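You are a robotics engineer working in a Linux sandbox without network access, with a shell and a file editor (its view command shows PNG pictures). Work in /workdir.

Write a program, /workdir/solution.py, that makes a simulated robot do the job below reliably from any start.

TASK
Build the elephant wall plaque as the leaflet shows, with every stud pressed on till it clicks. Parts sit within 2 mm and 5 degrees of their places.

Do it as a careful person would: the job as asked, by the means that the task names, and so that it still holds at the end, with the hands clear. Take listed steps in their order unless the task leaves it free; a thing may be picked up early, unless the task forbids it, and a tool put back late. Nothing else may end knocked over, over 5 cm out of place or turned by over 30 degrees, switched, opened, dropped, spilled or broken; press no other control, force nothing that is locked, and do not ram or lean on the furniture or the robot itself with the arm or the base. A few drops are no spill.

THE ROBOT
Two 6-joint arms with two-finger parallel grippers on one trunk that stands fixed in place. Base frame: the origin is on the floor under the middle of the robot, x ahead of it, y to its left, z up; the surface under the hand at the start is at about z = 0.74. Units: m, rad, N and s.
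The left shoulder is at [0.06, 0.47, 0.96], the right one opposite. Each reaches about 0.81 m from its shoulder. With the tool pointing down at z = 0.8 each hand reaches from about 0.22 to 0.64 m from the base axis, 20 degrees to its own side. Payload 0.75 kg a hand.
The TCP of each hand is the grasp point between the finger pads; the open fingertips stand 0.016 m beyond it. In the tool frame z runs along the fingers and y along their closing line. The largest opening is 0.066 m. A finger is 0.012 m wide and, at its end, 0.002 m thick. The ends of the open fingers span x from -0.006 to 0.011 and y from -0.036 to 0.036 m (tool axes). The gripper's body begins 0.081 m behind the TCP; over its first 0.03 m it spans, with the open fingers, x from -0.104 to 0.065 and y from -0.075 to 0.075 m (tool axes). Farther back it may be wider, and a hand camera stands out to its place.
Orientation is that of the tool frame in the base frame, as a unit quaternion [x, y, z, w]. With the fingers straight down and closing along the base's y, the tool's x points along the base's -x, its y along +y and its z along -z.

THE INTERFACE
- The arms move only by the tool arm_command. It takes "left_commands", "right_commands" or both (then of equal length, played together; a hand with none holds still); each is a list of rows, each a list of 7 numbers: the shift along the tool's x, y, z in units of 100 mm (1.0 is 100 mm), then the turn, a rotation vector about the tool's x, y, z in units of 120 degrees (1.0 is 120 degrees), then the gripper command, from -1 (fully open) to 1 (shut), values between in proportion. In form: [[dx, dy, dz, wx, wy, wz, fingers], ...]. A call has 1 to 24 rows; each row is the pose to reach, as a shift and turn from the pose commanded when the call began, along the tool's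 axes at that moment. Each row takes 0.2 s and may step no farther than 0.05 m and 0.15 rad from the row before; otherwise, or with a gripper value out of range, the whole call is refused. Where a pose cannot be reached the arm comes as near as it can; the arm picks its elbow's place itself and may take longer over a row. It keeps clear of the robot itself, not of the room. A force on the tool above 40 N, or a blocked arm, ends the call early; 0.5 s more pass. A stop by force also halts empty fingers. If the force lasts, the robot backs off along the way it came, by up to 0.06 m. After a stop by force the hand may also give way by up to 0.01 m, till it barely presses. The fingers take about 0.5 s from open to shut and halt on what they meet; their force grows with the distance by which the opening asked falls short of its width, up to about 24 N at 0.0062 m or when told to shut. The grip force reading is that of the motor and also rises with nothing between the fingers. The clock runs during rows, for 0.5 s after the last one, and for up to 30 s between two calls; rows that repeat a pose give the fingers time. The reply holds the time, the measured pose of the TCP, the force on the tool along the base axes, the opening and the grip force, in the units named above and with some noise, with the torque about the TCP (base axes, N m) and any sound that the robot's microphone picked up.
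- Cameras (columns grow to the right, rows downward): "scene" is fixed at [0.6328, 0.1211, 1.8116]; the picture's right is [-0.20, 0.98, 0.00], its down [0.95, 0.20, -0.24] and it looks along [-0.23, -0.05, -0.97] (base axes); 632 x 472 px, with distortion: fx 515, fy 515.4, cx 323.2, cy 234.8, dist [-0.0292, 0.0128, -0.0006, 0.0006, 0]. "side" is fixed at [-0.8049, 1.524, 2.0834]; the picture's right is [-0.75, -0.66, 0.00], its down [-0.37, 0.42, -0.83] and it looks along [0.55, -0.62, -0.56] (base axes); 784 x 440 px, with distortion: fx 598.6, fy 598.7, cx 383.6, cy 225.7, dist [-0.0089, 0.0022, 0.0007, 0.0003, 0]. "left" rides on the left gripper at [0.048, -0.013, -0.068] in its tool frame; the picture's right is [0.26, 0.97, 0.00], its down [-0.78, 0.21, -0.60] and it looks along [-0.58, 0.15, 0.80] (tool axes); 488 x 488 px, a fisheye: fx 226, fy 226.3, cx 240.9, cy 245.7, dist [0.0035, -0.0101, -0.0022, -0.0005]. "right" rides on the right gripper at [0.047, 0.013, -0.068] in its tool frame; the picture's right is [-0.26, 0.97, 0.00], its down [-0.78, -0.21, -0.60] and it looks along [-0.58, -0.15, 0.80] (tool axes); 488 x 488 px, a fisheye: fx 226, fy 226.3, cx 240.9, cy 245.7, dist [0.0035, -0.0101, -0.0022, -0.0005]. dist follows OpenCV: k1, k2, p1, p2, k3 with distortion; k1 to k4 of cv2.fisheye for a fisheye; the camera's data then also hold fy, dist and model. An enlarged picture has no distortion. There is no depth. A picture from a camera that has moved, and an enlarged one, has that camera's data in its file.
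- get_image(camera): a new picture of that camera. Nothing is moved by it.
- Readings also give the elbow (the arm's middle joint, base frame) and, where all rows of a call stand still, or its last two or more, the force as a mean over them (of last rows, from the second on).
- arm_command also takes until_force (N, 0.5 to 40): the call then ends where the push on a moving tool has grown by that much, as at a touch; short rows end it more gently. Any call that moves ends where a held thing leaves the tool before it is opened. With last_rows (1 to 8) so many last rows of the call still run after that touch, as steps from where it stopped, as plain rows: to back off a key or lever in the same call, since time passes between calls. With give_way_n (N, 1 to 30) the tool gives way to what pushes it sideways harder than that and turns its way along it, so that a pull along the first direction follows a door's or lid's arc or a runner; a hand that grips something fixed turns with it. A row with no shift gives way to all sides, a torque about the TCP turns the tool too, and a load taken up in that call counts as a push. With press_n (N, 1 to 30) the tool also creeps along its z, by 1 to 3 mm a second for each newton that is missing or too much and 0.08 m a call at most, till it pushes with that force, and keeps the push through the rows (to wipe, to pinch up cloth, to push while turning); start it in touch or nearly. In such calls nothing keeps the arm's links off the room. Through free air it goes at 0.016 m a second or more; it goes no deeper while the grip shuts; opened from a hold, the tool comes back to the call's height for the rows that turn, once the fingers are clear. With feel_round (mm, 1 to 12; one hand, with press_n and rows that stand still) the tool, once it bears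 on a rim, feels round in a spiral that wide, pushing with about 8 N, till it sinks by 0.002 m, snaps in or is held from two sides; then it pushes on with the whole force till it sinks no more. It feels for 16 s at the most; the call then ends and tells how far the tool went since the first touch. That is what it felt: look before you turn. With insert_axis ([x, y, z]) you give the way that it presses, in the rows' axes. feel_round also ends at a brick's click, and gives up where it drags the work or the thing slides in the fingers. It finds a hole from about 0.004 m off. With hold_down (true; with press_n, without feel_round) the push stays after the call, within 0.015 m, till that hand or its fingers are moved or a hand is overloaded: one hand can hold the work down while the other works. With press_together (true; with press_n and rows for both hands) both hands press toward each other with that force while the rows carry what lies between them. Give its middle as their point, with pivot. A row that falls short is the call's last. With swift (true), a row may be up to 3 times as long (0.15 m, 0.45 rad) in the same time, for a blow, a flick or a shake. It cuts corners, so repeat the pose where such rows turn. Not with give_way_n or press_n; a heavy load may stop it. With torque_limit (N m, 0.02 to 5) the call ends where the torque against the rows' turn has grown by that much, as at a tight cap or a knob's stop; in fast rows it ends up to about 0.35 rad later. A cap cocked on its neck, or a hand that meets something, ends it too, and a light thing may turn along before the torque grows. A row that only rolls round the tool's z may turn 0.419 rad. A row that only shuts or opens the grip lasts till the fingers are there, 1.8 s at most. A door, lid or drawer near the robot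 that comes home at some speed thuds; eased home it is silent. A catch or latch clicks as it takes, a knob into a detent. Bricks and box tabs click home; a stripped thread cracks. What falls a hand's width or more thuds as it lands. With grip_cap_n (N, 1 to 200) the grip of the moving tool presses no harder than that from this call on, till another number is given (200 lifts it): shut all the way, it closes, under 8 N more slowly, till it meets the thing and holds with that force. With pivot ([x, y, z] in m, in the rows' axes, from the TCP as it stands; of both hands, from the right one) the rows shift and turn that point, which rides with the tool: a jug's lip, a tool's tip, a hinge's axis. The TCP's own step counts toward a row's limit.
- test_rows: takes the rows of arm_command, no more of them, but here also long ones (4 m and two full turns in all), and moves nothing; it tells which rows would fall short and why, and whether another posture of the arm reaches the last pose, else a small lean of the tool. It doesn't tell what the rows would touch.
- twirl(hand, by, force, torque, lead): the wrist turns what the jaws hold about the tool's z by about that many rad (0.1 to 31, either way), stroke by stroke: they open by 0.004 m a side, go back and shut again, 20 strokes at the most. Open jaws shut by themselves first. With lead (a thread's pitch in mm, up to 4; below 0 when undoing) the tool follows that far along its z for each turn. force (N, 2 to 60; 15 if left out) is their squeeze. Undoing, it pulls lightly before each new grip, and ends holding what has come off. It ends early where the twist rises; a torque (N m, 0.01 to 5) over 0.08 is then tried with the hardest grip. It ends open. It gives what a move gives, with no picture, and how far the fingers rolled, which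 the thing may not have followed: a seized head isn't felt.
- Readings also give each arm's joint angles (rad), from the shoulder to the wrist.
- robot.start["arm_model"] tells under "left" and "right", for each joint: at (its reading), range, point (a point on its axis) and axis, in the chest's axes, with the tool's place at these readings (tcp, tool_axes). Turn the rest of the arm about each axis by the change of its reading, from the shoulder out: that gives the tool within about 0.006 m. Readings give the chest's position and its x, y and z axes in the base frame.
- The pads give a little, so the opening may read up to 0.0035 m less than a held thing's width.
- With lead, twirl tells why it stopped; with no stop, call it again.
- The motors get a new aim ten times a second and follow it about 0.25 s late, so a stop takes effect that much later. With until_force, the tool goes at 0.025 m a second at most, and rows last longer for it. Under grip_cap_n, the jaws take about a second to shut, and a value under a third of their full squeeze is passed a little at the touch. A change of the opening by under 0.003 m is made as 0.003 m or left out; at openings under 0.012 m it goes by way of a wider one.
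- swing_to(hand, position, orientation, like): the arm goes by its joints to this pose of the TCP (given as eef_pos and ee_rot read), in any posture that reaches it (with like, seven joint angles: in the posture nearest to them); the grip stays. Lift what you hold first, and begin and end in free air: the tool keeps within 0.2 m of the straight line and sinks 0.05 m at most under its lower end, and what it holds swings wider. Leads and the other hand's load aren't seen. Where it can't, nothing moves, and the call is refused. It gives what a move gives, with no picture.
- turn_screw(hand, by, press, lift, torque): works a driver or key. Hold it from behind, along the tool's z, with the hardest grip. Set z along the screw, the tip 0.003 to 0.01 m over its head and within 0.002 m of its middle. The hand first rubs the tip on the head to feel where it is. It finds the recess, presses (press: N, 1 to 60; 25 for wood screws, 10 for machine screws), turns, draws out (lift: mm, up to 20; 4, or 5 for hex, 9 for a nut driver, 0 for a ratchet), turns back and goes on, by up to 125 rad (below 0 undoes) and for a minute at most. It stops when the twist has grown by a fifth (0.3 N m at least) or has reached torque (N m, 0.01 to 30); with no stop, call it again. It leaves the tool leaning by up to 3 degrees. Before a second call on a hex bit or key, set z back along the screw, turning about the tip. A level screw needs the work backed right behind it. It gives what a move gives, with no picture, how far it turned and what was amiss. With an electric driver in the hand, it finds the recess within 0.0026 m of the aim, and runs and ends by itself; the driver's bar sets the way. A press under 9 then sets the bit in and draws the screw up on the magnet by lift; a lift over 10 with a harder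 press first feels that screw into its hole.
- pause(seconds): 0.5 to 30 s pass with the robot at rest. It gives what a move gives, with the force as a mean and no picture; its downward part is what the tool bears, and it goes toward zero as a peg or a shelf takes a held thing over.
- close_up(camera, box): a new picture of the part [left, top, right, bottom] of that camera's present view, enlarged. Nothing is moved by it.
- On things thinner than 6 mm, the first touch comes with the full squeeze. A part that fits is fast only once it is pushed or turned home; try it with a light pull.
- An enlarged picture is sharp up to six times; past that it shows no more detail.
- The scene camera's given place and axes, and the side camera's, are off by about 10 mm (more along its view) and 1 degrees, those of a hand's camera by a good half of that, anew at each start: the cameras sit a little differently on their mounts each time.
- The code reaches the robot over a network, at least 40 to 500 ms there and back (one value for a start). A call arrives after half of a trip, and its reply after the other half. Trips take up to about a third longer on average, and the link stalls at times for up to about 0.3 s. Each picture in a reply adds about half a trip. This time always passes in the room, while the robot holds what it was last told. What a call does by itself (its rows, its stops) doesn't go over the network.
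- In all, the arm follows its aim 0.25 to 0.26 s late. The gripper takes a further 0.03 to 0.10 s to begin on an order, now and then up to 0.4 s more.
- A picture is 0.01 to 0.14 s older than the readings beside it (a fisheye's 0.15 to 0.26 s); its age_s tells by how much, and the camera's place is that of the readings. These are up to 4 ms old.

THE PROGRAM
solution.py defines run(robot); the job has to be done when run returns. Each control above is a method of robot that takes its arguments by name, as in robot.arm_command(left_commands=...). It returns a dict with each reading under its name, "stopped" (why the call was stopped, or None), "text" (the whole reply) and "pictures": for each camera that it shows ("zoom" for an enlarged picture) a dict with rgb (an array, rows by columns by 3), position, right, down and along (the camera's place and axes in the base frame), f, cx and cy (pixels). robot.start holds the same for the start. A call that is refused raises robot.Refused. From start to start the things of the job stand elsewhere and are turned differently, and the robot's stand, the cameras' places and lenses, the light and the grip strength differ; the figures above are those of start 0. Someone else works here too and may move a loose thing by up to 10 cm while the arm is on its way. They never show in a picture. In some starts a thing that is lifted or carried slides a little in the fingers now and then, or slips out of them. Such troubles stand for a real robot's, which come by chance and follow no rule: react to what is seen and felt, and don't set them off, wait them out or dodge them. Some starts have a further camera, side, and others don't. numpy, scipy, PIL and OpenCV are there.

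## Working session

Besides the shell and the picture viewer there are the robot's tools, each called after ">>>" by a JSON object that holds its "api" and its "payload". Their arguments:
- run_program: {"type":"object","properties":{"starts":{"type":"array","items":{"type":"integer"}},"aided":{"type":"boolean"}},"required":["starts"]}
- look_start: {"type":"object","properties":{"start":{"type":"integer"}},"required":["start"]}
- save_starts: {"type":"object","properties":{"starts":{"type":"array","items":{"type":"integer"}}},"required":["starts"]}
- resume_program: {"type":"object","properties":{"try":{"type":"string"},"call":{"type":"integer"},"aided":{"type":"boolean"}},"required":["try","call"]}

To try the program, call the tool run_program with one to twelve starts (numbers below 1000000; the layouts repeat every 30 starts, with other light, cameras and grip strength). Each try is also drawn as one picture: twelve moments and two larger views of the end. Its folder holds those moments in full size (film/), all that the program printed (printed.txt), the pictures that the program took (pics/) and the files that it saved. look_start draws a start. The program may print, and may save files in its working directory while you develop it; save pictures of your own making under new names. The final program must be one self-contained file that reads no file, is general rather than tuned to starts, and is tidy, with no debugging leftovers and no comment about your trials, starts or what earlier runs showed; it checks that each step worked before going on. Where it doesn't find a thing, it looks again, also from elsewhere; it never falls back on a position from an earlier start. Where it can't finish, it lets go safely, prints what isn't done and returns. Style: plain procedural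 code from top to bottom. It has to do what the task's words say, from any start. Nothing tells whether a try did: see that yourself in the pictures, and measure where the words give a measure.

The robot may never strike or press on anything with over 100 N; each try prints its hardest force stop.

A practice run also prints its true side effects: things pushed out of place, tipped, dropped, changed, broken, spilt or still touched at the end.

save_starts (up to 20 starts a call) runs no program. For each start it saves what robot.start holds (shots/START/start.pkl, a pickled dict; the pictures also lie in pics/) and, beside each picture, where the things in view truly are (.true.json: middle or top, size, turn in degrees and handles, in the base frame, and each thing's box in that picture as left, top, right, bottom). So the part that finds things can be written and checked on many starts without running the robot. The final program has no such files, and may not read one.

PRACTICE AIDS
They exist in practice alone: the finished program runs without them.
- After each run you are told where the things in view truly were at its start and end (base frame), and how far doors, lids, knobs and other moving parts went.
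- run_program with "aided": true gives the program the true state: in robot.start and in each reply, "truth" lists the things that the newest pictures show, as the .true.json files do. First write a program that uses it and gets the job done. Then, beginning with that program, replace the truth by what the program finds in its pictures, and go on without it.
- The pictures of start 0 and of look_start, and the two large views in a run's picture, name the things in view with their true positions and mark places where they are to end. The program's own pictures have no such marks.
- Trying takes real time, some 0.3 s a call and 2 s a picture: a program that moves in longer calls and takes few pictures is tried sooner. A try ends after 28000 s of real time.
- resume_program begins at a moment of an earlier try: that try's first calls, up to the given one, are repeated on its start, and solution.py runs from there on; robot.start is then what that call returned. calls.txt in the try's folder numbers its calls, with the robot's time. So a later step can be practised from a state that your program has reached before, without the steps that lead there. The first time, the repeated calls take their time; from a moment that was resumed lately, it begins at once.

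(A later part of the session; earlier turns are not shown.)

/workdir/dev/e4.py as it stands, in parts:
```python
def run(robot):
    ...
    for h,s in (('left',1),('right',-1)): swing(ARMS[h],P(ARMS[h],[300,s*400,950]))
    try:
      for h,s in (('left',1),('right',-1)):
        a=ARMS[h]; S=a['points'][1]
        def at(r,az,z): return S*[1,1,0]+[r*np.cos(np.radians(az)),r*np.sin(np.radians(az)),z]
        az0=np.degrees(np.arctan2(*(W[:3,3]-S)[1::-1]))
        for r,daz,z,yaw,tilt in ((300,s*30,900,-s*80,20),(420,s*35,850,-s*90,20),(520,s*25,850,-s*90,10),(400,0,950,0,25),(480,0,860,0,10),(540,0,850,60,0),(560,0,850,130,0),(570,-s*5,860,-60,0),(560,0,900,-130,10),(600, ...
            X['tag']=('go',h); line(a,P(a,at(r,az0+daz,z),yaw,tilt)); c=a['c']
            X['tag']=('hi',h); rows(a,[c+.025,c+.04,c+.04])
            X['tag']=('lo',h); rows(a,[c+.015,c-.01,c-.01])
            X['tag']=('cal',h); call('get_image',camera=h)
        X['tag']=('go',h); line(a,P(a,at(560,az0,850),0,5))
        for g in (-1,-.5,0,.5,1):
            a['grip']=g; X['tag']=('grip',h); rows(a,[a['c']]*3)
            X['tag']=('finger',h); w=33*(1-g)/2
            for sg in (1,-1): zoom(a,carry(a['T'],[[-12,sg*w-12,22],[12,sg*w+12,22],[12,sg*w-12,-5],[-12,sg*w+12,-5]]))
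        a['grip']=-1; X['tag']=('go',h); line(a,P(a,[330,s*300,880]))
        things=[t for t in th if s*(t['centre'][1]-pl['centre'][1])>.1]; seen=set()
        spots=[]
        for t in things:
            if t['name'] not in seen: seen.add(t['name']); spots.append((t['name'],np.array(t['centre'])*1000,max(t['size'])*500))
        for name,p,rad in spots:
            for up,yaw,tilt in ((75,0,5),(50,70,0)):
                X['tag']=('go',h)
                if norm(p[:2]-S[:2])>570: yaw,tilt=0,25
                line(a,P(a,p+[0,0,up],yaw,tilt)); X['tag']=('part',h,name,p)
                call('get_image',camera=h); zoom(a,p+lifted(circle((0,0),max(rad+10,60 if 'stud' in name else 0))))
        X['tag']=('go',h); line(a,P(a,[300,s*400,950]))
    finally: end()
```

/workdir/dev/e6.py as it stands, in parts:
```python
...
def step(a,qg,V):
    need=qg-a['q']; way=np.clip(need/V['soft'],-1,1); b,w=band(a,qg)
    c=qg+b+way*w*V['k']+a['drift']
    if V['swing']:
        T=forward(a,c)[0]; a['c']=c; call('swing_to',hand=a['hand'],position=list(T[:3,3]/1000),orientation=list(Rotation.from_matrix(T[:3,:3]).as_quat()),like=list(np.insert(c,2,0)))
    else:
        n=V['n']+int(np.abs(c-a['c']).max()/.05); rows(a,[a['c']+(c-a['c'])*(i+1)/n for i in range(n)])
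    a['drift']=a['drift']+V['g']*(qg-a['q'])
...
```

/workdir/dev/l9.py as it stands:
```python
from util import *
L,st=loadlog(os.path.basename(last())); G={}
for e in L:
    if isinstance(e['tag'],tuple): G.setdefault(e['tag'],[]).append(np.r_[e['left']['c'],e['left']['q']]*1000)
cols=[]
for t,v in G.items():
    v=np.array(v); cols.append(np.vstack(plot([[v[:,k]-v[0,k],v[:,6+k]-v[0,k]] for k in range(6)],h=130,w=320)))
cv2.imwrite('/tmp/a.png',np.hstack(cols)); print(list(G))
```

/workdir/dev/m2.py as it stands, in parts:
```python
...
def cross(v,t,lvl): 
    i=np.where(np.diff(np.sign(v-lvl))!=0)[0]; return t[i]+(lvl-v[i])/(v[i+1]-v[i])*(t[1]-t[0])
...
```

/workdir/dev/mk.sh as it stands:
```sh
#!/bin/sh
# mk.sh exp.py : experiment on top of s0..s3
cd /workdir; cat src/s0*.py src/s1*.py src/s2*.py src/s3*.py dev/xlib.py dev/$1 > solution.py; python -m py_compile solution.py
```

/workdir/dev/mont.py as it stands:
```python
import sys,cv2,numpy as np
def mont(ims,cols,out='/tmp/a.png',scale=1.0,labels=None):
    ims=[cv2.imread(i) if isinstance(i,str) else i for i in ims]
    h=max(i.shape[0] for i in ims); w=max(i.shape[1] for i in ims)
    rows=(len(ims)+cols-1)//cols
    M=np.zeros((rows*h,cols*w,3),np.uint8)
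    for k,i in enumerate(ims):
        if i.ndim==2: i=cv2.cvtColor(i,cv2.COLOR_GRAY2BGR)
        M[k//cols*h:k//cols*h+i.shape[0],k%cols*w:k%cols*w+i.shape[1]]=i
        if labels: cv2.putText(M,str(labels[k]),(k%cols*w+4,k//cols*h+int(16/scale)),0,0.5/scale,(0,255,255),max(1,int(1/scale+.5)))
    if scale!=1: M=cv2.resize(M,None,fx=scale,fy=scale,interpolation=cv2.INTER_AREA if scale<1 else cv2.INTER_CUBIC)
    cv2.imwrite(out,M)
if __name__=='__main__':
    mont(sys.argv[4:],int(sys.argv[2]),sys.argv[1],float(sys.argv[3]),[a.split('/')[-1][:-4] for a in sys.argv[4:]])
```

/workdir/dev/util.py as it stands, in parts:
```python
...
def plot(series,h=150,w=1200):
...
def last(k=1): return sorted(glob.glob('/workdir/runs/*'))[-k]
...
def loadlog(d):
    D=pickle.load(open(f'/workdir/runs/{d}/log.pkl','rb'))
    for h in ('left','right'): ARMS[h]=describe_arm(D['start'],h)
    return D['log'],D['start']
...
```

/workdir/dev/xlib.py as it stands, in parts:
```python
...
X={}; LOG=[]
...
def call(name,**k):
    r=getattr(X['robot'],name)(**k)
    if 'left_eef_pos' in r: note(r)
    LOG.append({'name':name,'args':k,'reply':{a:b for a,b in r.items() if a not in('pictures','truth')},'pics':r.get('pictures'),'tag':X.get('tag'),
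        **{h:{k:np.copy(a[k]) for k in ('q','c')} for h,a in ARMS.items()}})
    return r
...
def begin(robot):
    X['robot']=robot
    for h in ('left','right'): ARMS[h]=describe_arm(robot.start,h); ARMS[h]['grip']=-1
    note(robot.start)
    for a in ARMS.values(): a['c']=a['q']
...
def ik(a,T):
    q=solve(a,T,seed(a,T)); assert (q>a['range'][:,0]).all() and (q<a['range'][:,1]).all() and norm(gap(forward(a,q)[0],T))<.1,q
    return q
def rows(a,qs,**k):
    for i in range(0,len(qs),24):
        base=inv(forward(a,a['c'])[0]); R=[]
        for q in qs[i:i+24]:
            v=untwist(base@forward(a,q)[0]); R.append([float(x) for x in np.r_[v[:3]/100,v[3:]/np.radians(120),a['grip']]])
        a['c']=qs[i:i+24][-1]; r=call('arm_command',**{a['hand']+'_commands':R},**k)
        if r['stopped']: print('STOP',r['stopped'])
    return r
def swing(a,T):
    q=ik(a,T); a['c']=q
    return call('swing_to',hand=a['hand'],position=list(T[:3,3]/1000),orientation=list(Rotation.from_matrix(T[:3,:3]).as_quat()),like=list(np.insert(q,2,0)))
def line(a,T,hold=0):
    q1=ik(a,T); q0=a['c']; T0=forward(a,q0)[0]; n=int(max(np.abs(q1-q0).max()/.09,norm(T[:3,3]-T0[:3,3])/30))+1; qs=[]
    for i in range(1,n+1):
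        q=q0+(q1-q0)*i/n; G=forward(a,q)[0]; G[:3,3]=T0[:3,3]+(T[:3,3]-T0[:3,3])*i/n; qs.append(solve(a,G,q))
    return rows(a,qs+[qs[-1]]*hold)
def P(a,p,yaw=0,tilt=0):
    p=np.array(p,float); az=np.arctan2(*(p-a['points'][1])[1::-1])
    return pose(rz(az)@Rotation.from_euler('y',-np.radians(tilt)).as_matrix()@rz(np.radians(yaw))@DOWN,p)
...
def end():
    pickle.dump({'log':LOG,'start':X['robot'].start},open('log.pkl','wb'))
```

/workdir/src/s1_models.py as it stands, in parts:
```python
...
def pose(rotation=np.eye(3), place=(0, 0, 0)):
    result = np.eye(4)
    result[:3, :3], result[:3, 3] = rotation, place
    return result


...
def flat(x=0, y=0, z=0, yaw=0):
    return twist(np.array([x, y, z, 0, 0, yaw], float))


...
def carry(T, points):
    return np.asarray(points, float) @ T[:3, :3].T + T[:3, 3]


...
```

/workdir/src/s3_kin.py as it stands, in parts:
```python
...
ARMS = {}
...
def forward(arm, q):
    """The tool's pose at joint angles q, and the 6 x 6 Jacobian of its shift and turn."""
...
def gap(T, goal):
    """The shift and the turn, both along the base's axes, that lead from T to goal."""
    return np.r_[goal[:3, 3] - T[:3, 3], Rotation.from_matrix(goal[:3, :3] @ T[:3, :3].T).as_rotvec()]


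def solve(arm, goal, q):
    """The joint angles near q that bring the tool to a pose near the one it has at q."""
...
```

View /tmp/a.png

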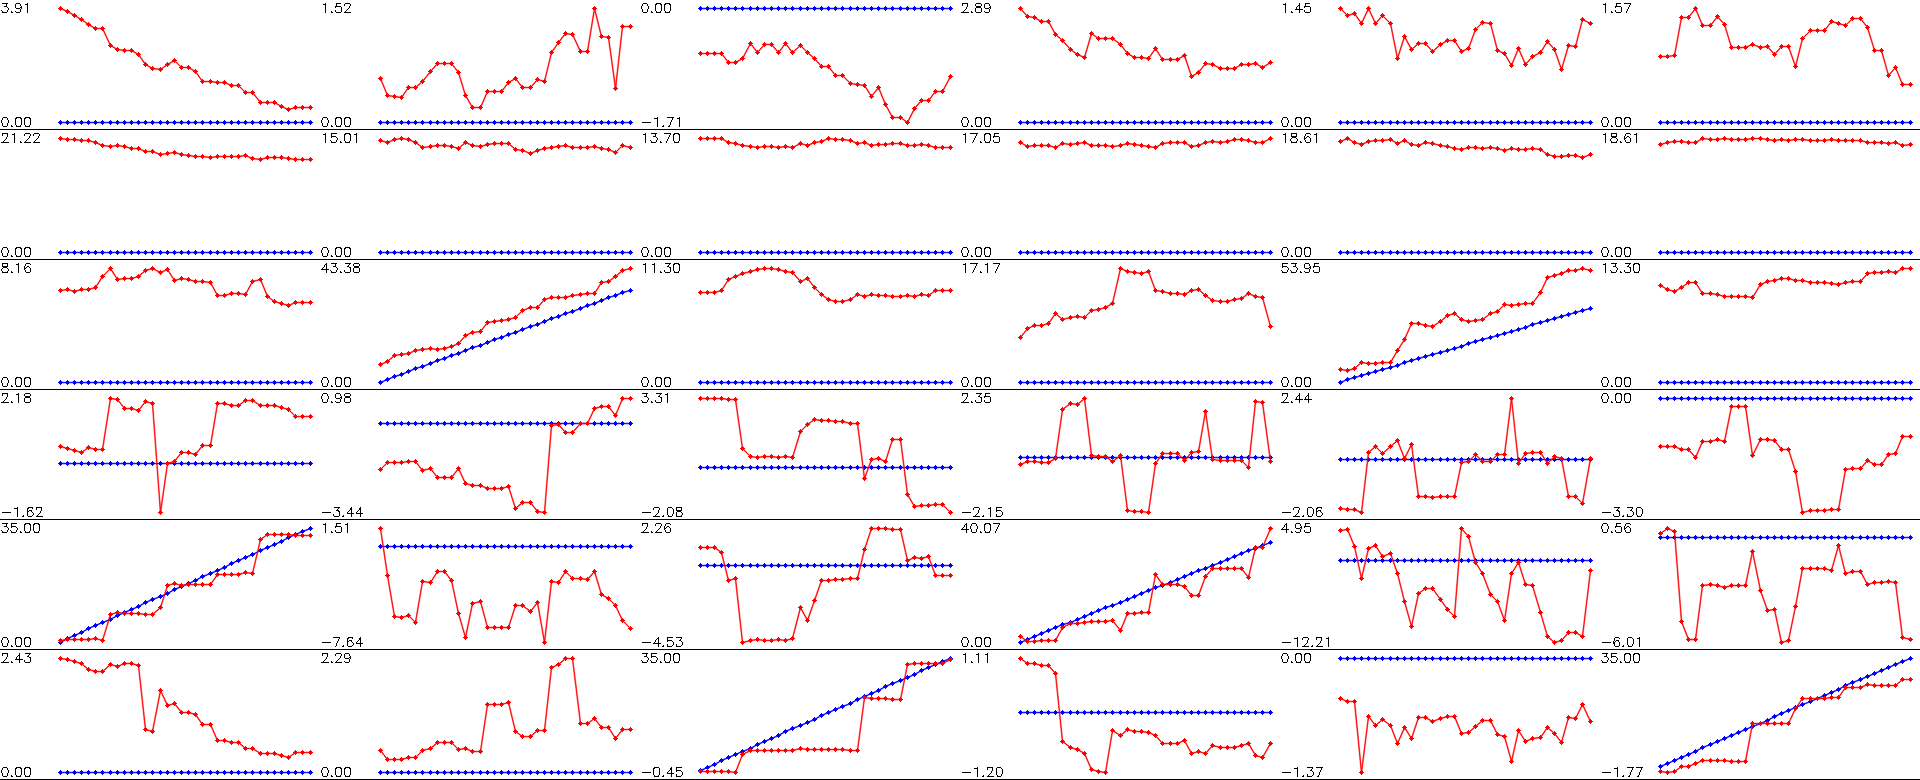

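```bash
cd /workdir/dev && cat > e9.py <<'EOF'
def run(robot):
    begin(robot)
    try:
        a=ARMS['left']; swing(ARMS['right'],P(ARMS['right'],[300,-400,950])); T0=P(a,[380,170,870]); swing(a,T0); c0=a['c']; call('pause',seconds=20)
        tri=list(range(0,20))+list(range(20,0,-1))
        for nm,s in (('pitch1',.001),('pitch.3',.0003)):
            X['tag']=(nm,)
            for i in tri*2: rows(a,[c0+np.eye(6)[4]*s*i])
        X['tag']=('z',)
        for i in tri*2: rows(a,[solve(a,pose(T0[:3,:3],T0[:3,3]+[0,0,.3*i-3]),c0)])
    finally: end()
EOF
./mk.sh e9.py; sed -i 's/h=130,w=320/h=140,w=620/' l9.py
```

```text
(no output)
```

>>> {"api": "run_program", "payload": {"starts": [0], "aided": true}}

```text
start 0: the program ran to its end; ended at 301 s after 243 calls; force stops 0; side effects: none; picture: runs/013_start0/film.png
truly, at the start (base frame, m): elephant plaque middle [0.438, 0.108, 0.765], turned -89.0 degrees; elephant body middle [0.272, 0.463, 0.75], turned -84.0 degrees; elephant trunk middle [0.366, 0.534, 0.75], turned -84.0 degrees; red howdah middle [0.482, -0.125, 0.75], turned -9.0 degrees; elephant head middle [0.378, 0.411, 0.75], turned -84.0 degrees; saddle cloth middle [0.604, 0.491, 0.745], turned -138.0 degrees; elephant ear middle [0.482, 0.421, 0.75], turned -84.0 degrees; elephant leg middle [0.305, -0.146, 0.75], turned -81.0 degrees; elephant leg middle [0.315, -0.201, 0.75], turned -81.0 degrees; elephant leg middle [0.324, -0.256, 0.75], turned -81.0 degrees; elephant leg middle [0.333, -0.311, 0.75], turned -81.0 degrees; mirror stud middle [0.427, -0.127, 0.75], turned -81.0 degrees; mirror stud middle [0.435, -0.17, 0.75], turned -81.0 degrees; mirror stud middle [0.469, -0.204, 0.75], turned -9.0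 degrees; mirror stud middle [0.449, -0.257, 0.75], turned -81.0 degrees; mirror stud middle [0.456, -0.298, 0.75], turned -81.0 degrees
truly, at the end (base frame, m): elephant plaque middle [0.438, 0.108, 0.765], turned -89.0 degrees; elephant body middle [0.272, 0.463, 0.75], turned -84.0 degrees; elephant trunk middle [0.366, 0.534, 0.75], turned -84.0 degrees; red howdah middle [0.482, -0.125, 0.75], turned -9.0 degrees; elephant head middle [0.378, 0.411, 0.75], turned -84.0 degrees; saddle cloth middle [0.604, 0.491, 0.745], turned -138.0 degrees; elephant ear middle [0.482, 0.421, 0.75], turned -84.0 degrees; elephant leg middle [0.305, -0.146, 0.75], turned -81.0 degrees; elephant leg middle [0.315, -0.201, 0.75], turned -81.0 degrees; elephant leg middle [0.324, -0.256, 0.75], turned -81.0 degrees; elephant leg middle [0.333, -0.311, 0.75], turned -81.0 degrees; mirror stud middle [0.427, -0.127, 0.75], turned -81.0 degrees; mirror stud middle [0.435, -0.17, 0.75], turned -81.0 degrees; mirror stud middle [0.469, -0.204, 0.75], turned -9.0 degrees; mirror stud middle [0.449, -0.257, 0.75], turned -81.0 degrees; mirror stud middle [0.456, -0.298, 0.75], turned -81.0 degrees
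```

```bash
cd /workdir/dev && python l9.py
```

```text
[('pitch1',), ('pitch.3',), ('z',)]
```

View /tmp/a.png

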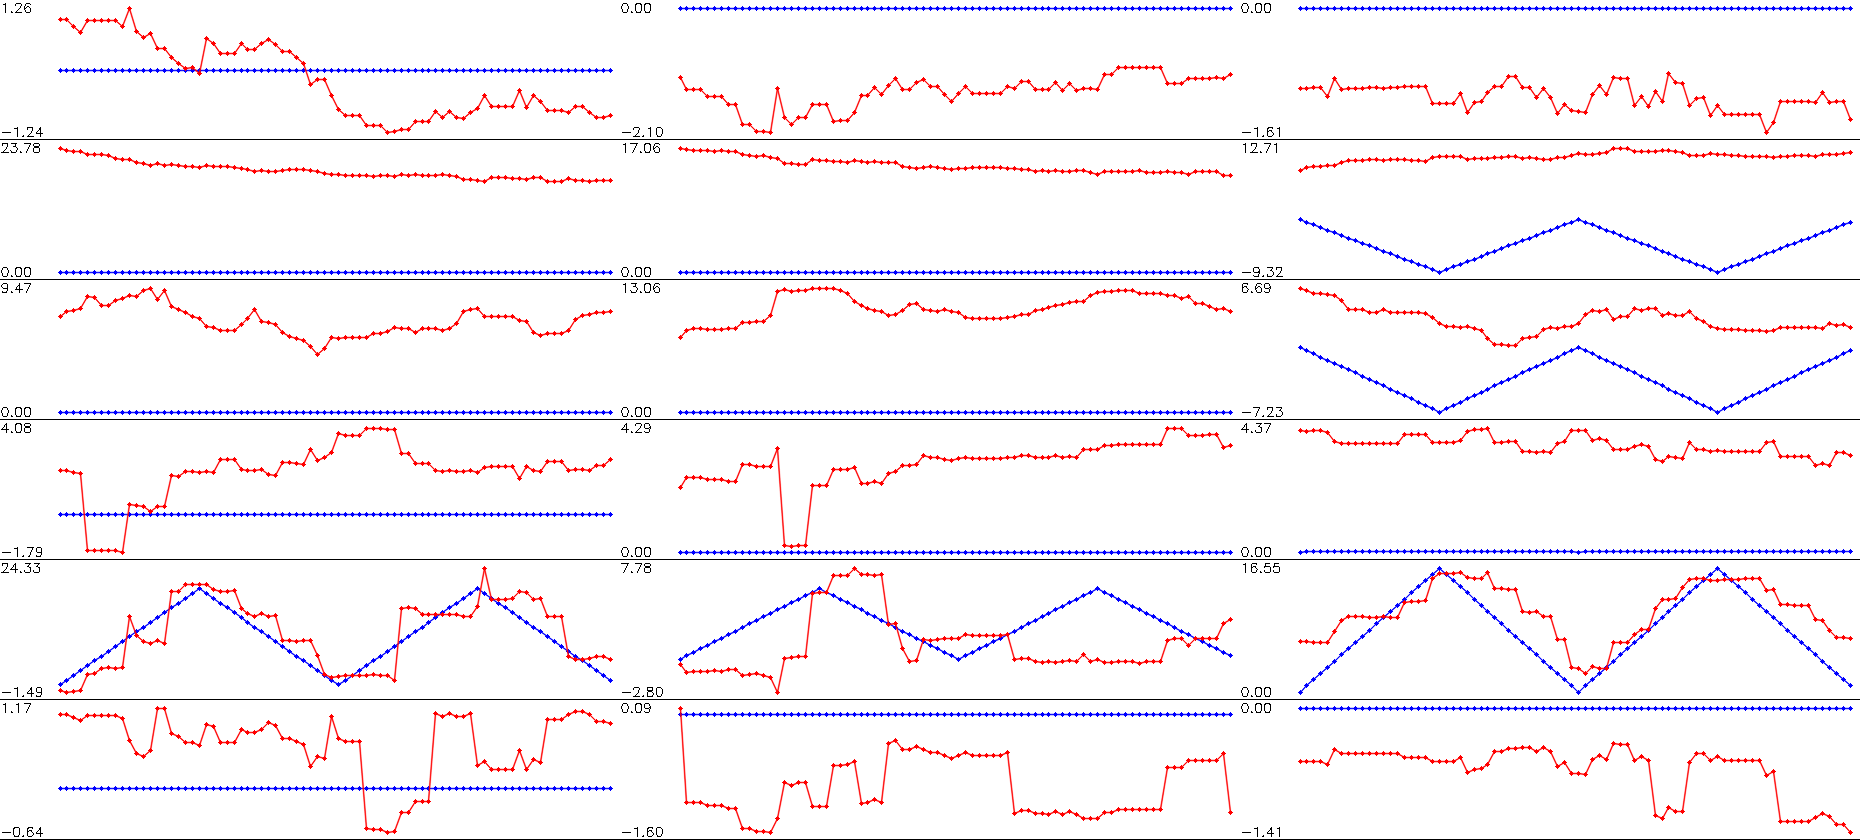

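```bash
cd /workdir/dev && cat > l10.py <<'EOF'
from util import *
L,st=loadlog(os.path.basename(last())); G={}; a=ARMS['left']
for e in L:
    if isinstance(e['tag'],tuple):
        Rz=flat(yaw=e['left']['q'][0])[:3,:3]; r=e['reply']
        G.setdefault(e['tag'],[]).append(np.r_[Rz@r['left_ft_force'],Rz@r['left_ft_torque'],e['left']['q'][4]*1000])
cols=[]
for t,v in G.items():
    v=np.array(v); cols.append(np.vstack(plot([[v[:,k]] for k in range(7)],h=130,w=620)))
cv2.imwrite('/tmp/a.png',np.hstack(cols)); print(list(G)); print(L[20]['args'],L[20]['reply']['text'][:200])
EOF
python l10.py; sed -n 1,12p $(ls -d ../runs/* | tail -1)/calls.txt | cut -c1-250
```

```text
[('pitch1',), ('pitch.3',), ('z',)]
{'left_commands': [[0.0019966205138214834, 4.0149142080281306e-07, -2.039201558545756e-06, -9.601808376794525e-08, 0.00047746481957416427, -6.6920881371620796e-09, -1.0]]} clock: 45.2
left_eef_pos: [0.3735, 0.1756, 0.8592]
left_ee_rot: [0.367, 0.93, 0.008, -0.022]
left_ft_force: [-1.4, 1.1, -0.4]
left_ft_torque: [0.0, -0.14, 0.07]
left_gripper_width: 0.0661
left_grip_fo
1 1.8 s swing_to
2 3.6 s swing_to
3 24.6 s pause
4 25.7 s arm_command
5 26.9 s arm_command
6 28.0 s arm_command
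7 29.1 s arm_command
8 30.3 s arm_command
9 31.4 s arm_command
10 32.6 s arm_command
11 33.7 s arm_command
12 34.9 s arm_command
```

View /tmp/a.png

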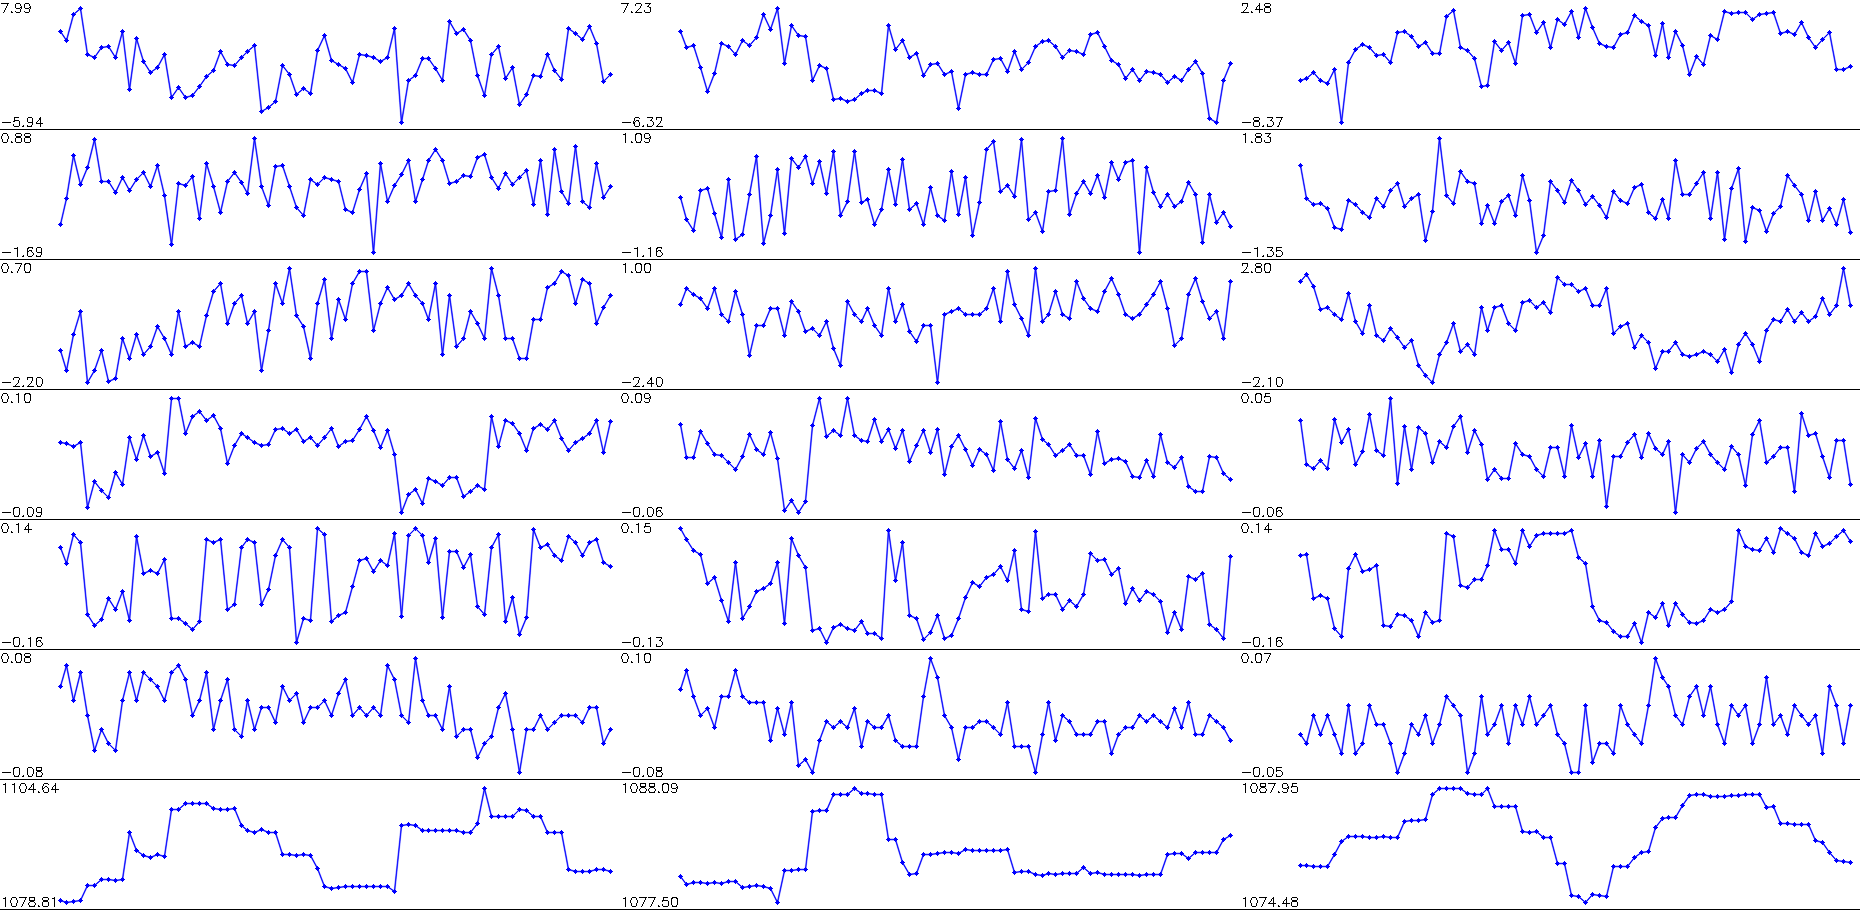

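```bash
cd /workdir/dev && cat > e8.py <<'EOF'
def band(a,q):
    lev=-forward(a,q)[1][2,1]/500
    return np.array([0,9.8-29.4*lev,-9,0,0,0])/1000, np.array([5.5,-2.8+15.2*lev,7,2,2.5,4.5])/1000
def coarse(a,G,n=3):
    qg=ik(a,G); b,w=band(a,qg); need=qg-a['q']; way=np.clip(need/.002,-1,1); c=qg+b+way*w
    rows(a,[a['c']+(c-a['c'])*(i+1)/n for i in range(n)]); a['way']=way
def shove(a,d,n=1,**k):
    T=forward(a,a['c'])[0]; v=T[:3,:3].T@d/100; a['c']=solve(a,pose(T[:3,:3],T[:3,3]+d),a['c'])
    call('arm_command',**{a['hand']+'_commands':[[float(x) for x in v*(i+1)/n]+[0,0,0,a['grip']] for i in range(n)]},**k)
def fine(a,G,dz,V,g):
    T,J=forward(a,a['q']); e=carry(G,[0,0,18])-carry(T,[0,0,18]); t=J[:3,0]/norm(J[:3,0]); r=np.cross(t,J[3:,0])
    et,er=e@t,e@r; d=g*(et*t+er*r)+[0,0,dz]
    if g and abs(et)>.25:
        way=np.sign(et); d+=(way-a['way'][0])*.0055*J[:3,0]*V['k']; a['way'][0]=way
    if V.get('press') and not g: 
        shove(a,d,1,until_force=20)
    else: shove(a,d,V['n'])
def run(robot):
    begin(robot); out={}
    try:
        for h,s in (('left',1),('right',-1)): swing(ARMS[h],P(ARMS[h],[300,s*400,950]))
        a=ARMS['left']; S=a['points'][1]
        for name,V in (('a',dict(k=.7,g=.7,n=1,R=550,dz=1.2,z=7)),('b',dict(k=.7,g=.4,n=1,R=550,dz=1.5,z=9)),('c',dict(k=.7,g=0,n=1,R=550,dz=3,z=7))):
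            rng=np.random.default_rng(1); res=[]; t0=LOG[-1]['reply']['clock']
            for i in range(16):
                r=rng.uniform(400,640); az=rng.uniform(-1.05,-.85); tilt=max(0,np.degrees(np.arcsin((r-V['R'])/200)))
                G=P(a,S*[1,1,0]+[r*np.cos(az),r*np.sin(az),835],rng.uniform(-60,60),tilt); up=lambda z:pose(G[:3,:3],G[:3,3]+[0,0,z])
                X['tag']='go'; line(a,up(45)); X['tag']=name
                def err():
                    e=gap(a['T'],G); p=carry(a['T'],[0,0,18])-carry(G,[0,0,18]); return np.cos(az)*p[0]+np.sin(az)*p[1],-np.sin(az)*p[0]+np.cos(az)*p[1],p[2],e[5]*1000
                coarse(a,up(V['z'])); row=[err()]
                for n in range(7): fine(a,G,-V['dz'],V,V['g']); row.append(err())
                res.append(row)
            res=np.array(res); print(name); print(np.sqrt((res**2).mean(0)).T[[0,1,3]]); print('d',np.diff(res,axis=1).mean((0,1)),np.diff(res,axis=1).std((0,1)))
    finally: end()
EOF
./mk.sh e8.py
```

```text
(no output)
```

>>> {"api": "run_program", "payload": {"starts": [0], "aided": true}}

```text
start 0: the program ran to its end; ended at 590 s after 434 calls; force stops 0; side effects: none; picture: runs/014_start0/film.png
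truly, at the start (base frame, m): elephant plaque middle [0.438, 0.108, 0.765], turned -89.0 degrees; elephant body middle [0.272, 0.463, 0.75], turned -84.0 degrees; elephant trunk middle [0.366, 0.534, 0.75], turned -84.0 degrees; red howdah middle [0.482, -0.125, 0.75], turned -9.0 degrees; elephant head middle [0.378, 0.411, 0.75], turned -84.0 degrees; saddle cloth middle [0.604, 0.491, 0.745], turned -138.0 degrees; elephant ear middle [0.482, 0.421, 0.75], turned -84.0 degrees; elephant leg middle [0.305, -0.146, 0.75], turned -81.0 degrees; elephant leg middle [0.315, -0.201, 0.75], turned -81.0 degrees; elephant leg middle [0.324, -0.256, 0.75], turned -81.0 degrees; elephant leg middle [0.333, -0.311, 0.75], turned -81.0 degrees; mirror stud middle [0.427, -0.127, 0.75], turned -81.0 degrees; mirror stud middle [0.435, -0.17, 0.75], turned -81.0 degrees; mirror stud middle [0.469, -0.204, 0.75], turned -9.0 degrees; mirror stud middle [0.449, -0.257, 0.75], turned -81.0 degrees; mirror stud middle [0.456, -0.298, 0.75], turned -81.0 degrees
truly, at the end (base frame, m): elephant plaque middle [0.438, 0.108, 0.765], turned -89.0 degrees; elephant body middle [0.272, 0.463, 0.75], turned -84.0 degrees; elephant trunk middle [0.366, 0.534, 0.75], turned -84.0 degrees; red howdah middle [0.482, -0.125, 0.75], turned -9.0 degrees; elephant head middle [0.378, 0.411, 0.75], turned -84.0 degrees; saddle cloth middle [0.604, 0.491, 0.745], turned -138.0 degrees; elephant ear middle [0.482, 0.421, 0.75], turned -84.0 degrees; elephant leg middle [0.305, -0.146, 0.75], turned -81.0 degrees; elephant leg middle [0.315, -0.201, 0.75], turned -81.0 degrees; elephant leg middle [0.324, -0.256, 0.75], turned -81.0 degrees; elephant leg middle [0.333, -0.311, 0.75], turned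 -81.0 degrees; mirror stud middle [0.427, -0.127, 0.75], turned -81.0 degrees; mirror stud middle [0.435, -0.17, 0.75], turned -81.0 degrees; mirror stud middle [0.469, -0.204, 0.75], turned -9.0 degrees; mirror stud middle [0.449, -0.257, 0.75], turned -81.0 degrees; mirror stud middle [0.456, -0.298, 0.75], turned -81.0 degrees
a
[[0.66 0.53 0.96 1.05 0.76 0.94 1.07 0.95]
 [1.04 0.43 0.33 0.43 0.65 0.66 0.49 0.41]
 [2.35 2.9  3.4  3.73 4.29 5.48 6.44 7.23]]
d [-0.04  0.01 -1.69 -0.17] [0.61 0.47 1.05 2.1 ]
b
[[1.07 1.03 1.32 1.3  1.16 0.7  0.62 0.55]
 [1.09 1.02 0.87 0.64 0.54 0.52 0.58 0.49]
 [1.51 3.01 4.1  4.43 5.07 5.52 6.56 6.62]]
d [-0.02  0.09 -1.73 -0.3 ] [0.66 0.43 0.96 1.82]
c
[[1.73 1.77 1.78 1.66 1.82 1.81 1.75 1.81]
 [1.73 1.48 1.47 1.43 1.39 1.42 1.4  1.42]
 [2.37 2.22 2.55 2.55 2.3  2.36 2.38 2.51]]
d [ 0.01  0.04 -2.8  -0.02] [0.47 0.27 1.01 0.74]
```

```bash
cd /workdir/dev && python - <<'EOF'
s=open('e4.py').read()
s=s.replace("for h,s in (('left',1),('right',-1)):\n        a=ARMS[h]; S","for h,s in (('right',-1),):\n        a=ARMS[h]; S")
s=s.replace("""            X['tag']=('hi',h); rows(a,[c+.025,c+.04,c+.04])
            X['tag']=('lo',h); rows(a,[c+.015,c-.01,c-.01])
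""","")
s=s.replace("        for name,p,rad in spots:","        spots+=[('stud',np.array(t['centre'])*1000,9) for t in things if 'stud' in t['name']][1:]\n        for name,p,rad in spots:")
s=s.replace("(75,0,5),(50,70,0)","(75,0,5),(42,70,0)")
open('e4.py','w').write(s)
EOF
./mk.sh e4.py
```

```text
(no output)
```

>>> {"api": "run_program", "payload": {"starts": [0,13,17], "aided": true}}

```text
start 0: the program ran to its end; ended at 165 s after 89 calls; force stops 0; side effects: none; picture: runs/015_start0/film.png
truly, at the start (base frame, m): elephant plaque middle [0.438, 0.108, 0.765], turned -89.0 degrees; elephant body middle [0.272, 0.463, 0.75], turned -84.0 degrees; elephant trunk middle [0.366, 0.534, 0.75], turned -84.0 degrees; red howdah middle [0.482, -0.125, 0.75], turned -9.0 degrees; elephant head middle [0.378, 0.411, 0.75], turned -84.0 degrees; saddle cloth middle [0.604, 0.491, 0.745], turned -138.0 degrees; elephant ear middle [0.482, 0.421, 0.75], turned -84.0 degrees; elephant leg middle [0.305, -0.146, 0.75], turned -81.0 degrees; elephant leg middle [0.315, -0.201, 0.75], turned -81.0 degrees; elephant leg middle [0.324, -0.256, 0.75], turned -81.0 degrees; elephant leg middle [0.333, -0.311, 0.75], turned -81.0 degrees; mirror stud middle [0.427, -0.127, 0.75], turned -81.0 degrees; mirror stud middle [0.435, -0.17, 0.75], turned -81.0 degrees; mirror stud middle [0.469, -0.204, 0.75], turned -9.0 degrees; mirror stud middle [0.449, -0.257, 0.75], turned -81.0 degrees; mirror stud middle [0.456, -0.298, 0.75], turned -81.0 degrees
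truly, at the end (base frame, m): elephant plaque middle [0.438, 0.108, 0.765], turned -89.0 degrees; elephant body middle [0.272, 0.463, 0.75], turned -84.0 degrees; elephant trunk middle [0.366, 0.534, 0.75], turned -84.0 degrees; red howdah middle [0.482, -0.125, 0.75], turned -9.0 degrees; elephant head middle [0.378, 0.411, 0.75], turned -84.0 degrees; saddle cloth middle [0.604, 0.491, 0.745], turned -138.0 degrees; elephant ear middle [0.482, 0.421, 0.75], turned -84.0 degrees; elephant leg middle [0.305, -0.146, 0.75], turned -81.0 degrees; elephant leg middle [0.315, -0.201, 0.75], turned -81.0 degrees; elephant leg middle [0.324, -0.256, 0.75], turned -81.0 degrees; elephant leg middle [0.333, -0.311, 0.75], turned -81.0 degrees; mirror stud middle [0.427, -0.127, 0.75], turned -81.0 degrees; mirror stud middle [0.435, -0.17, 0.75], turned -81.0 degrees; mirror stud middle [0.469, -0.204, 0.75], turned -9.0 degrees; mirror stud middle [0.449, -0.257, 0.75], turned -81.0 degrees; mirror stud middle [0.456, -0.298, 0.75], turned -81.0 degrees

start 13: the program ran to its end; ended at 130 s after 89 calls; force stops 0; side effects: none; picture: runs/015_start13/film.png
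truly, at the start (base frame, m): elephant plaque middle [0.461, 0.124, 0.765], turned -78.0 degrees; elephant body middle [0.31, 0.444, 0.75], turned -92.0 degrees; elephant trunk middle [0.412, 0.503, 0.75], turned -92.0 degrees; red howdah middle [0.555, -0.122, 0.75], turned -86.0 degrees; elephant head middle [0.408, 0.379, 0.75], turned -92.0 degrees; saddle cloth middle [0.636, 0.5, 0.745], turned -10.0 degrees; elephant ear middle [0.517, 0.484, 0.75], turned -72.0 degrees; elephant leg middle [0.359, -0.118, 0.75], turned -86.0 degrees; elephant leg middle [0.351, -0.186, 0.75], turned -88.0 degrees; elephant leg middle [0.366, -0.23, 0.75], turned -86.0 degrees; elephant leg middle [0.37, -0.286, 0.75], turned -86.0 degrees; mirror stud middle [0.46, -0.153, 0.75], turned -149.0 degrees; mirror stud middle [0.483, -0.211, 0.75], turned -125.0 degrees; mirror stud middle [0.531, -0.193, 0.75], turned 127.0 degrees; mirror stud middle [0.491, -0.243, 0.75], turned -86.0 degrees; mirror stud middle [0.494, -0.285, 0.75], turned -86.0 degrees
truly, at the end (base frame, m): elephant plaque middle [0.461, 0.124, 0.765], turned -78.0 degrees; elephant body middle [0.31, 0.444, 0.75], turned -92.0 degrees; elephant trunk middle [0.412, 0.503, 0.75], turned -92.0 degrees; red howdah middle [0.555, -0.122, 0.75], turned -86.0 degrees; elephant head middle [0.408, 0.379, 0.75], turned -92.0 degrees; saddle cloth middle [0.636, 0.5, 0.745], turned -10.0 degrees; elephant ear middle [0.517, 0.484, 0.75], turned -72.0 degrees; elephant leg middle [0.359, -0.118, 0.75], turned -86.0 degrees; elephant leg middle [0.351, -0.186, 0.75], turned -88.0 degrees; elephant leg middle [0.366, -0.23, 0.75], turned -86.0 degrees; elephant leg middle [0.37, -0.286, 0.75], turned -86.0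 degrees; mirror stud middle [0.46, -0.153, 0.75], turned -149.0 degrees; mirror stud middle [0.483, -0.211, 0.75], turned -125.0 degrees; mirror stud middle [0.531, -0.193, 0.75], turned 127.0 degrees; mirror stud middle [0.568, -0.222, 0.75], turned -87.0 degrees; mirror stud middle [0.494, -0.285, 0.75], turned -86.0 degrees

start 17: the program ran to its end; ended at 122 s after 89 calls; force stops 0; side effects: none; picture: runs/015_start17/film.png
truly, at the start (base frame, m): elephant plaque middle [0.473, 0.067, 0.765], turned -77.0 degrees; elephant body middle [0.381, 0.451, 0.75], turned -98.0 degrees; elephant trunk middle [0.489, 0.499, 0.75], turned -98.0 degrees; red howdah middle [0.608, -0.182, 0.75], turned -90.0 degrees; elephant head middle [0.472, 0.376, 0.75], turned -98.0 degrees; saddle cloth middle [0.582, 0.435, 0.75], turned -31.0 degrees; elephant ear middle [0.562, 0.355, 0.75], turned -48.0 degrees; elephant leg middle [0.413, -0.164, 0.75], turned -90.0 degrees; elephant leg middle [0.413, -0.22, 0.75], turned -90.0 degrees; elephant leg middle [0.413, -0.276, 0.75], turned -90.0 degrees; elephant leg middle [0.413, -0.332, 0.75], turned -90.0 degrees; mirror stud middle [0.536, -0.166, 0.75], turned -90.0 degrees; mirror stud middle [0.483, -0.197, 0.75], turned -142.0 degrees; mirror stud middle [0.5, -0.241, 0.75], turned -180.0 degrees; mirror stud middle [0.536, -0.298, 0.75], turned -90.0 degrees; mirror stud middle [0.536, -0.34, 0.75], turned -90.0 degrees
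truly, at the end (base frame, m): elephant plaque middle [0.473, 0.067, 0.765], turned -77.0 degrees; elephant body middle [0.381, 0.451, 0.75], turned -98.0 degrees; elephant trunk middle [0.489, 0.499, 0.75], turned -98.0 degrees; red howdah middle [0.608, -0.182, 0.75], turned -90.0 degrees; elephant head middle [0.472, 0.376, 0.75], turned -98.0 degrees; saddle cloth middle [0.582, 0.435, 0.75], turned -31.0 degrees; elephant ear middle [0.562, 0.355, 0.75], turned -48.0 degrees; elephant leg middle [0.413, -0.164, 0.75], turned -90.0 degrees; elephant leg middle [0.413, -0.22, 0.75], turned -90.0 degrees; elephant leg middle [0.413, -0.276, 0.75], turned -90.0 degrees; elephant leg middle [0.413, -0.332, 0.75], turned -90.0 degrees; mirror stud middle [0.536, -0.166, 0.75], turned -90.0 degrees; mirror stud middle [0.483, -0.197, 0.75], turned -142.0 degrees; mirror stud middle [0.5, -0.241, 0.75], turned -180.0 degrees; mirror stud middle [0.536, -0.298, 0.75], turned -90.0 degrees; mirror stud middle [0.536, -0.34, 0.75], turned -90.0 degrees
```

```bash
cd /workdir/dev
cat > v1.py <<'EOF'
from util import *
L,st=loadlog('007_start0'); ims=[list(e['pics'].values())[0]['rgb'][:,:,::-1] for e in L if e['tag']==('finger','left')]
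L,st=loadlog('015_start13'); ims2=[list(e['pics'].values())[0]['rgb'][:,:,::-1] for e in L if e['tag']==('finger','right')]
mont([ims[i] for i in (0,1,4,5,8)]+[ims2[i] for i in (0,1,4,5,8)],5,'/tmp/a.png',.75)
print([ (k,v) for k,v in [e for e in L if e['name']=='get_image'][0]['reply'].items() if k!='text'],[e for e in L if e['name']=='close_up'][0]['reply'])
print({k:v for k,v in [e for e in L if e['name']=='close_up'][0]['pics']['zoom'].items() if k!='rgb'})
print([ (e['reply']['right_gripper_width'],e['reply']['right_grip_force']) for e in L if e['tag']==('grip','right')])
P=[e for e in L if e['name']=='close_up' and e['tag'][0]=='part']; 
L,st=loadlog('007_start0'); P2=[e for e in L if e['name']=='close_up' and e['tag'][0]=='part']
mont([e['pics']['zoom']['rgb'][:,:,::-1] for e in P[:6]+P2[:4]],5,'/tmp/b.png',.75)
EOF
python v1.py
```

```text
[('stopped', None), ('taken', '')] {'stopped': None, 'text': '4.28 times; it has an f, cx and cy of its own', '4.28 times; it has an f, cx and cy of its own': ''}
{'position': array([ 0.328, -0.045,  0.903]), 'right': array([-0.659,  0.752,  0.016]), 'down': array([0.582, 0.496, 0.645]), 'along': array([ 0.477,  0.434, -0.764]), 'f': 967.0, 'cx': -167.5, 'cy': 424.2, 'age_s': 0.219}
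[(0.066, 0.0), (0.0499, 0.1), (0.033, 0.0), (0.0169, 0.0), (0.0, 26.1)]
```

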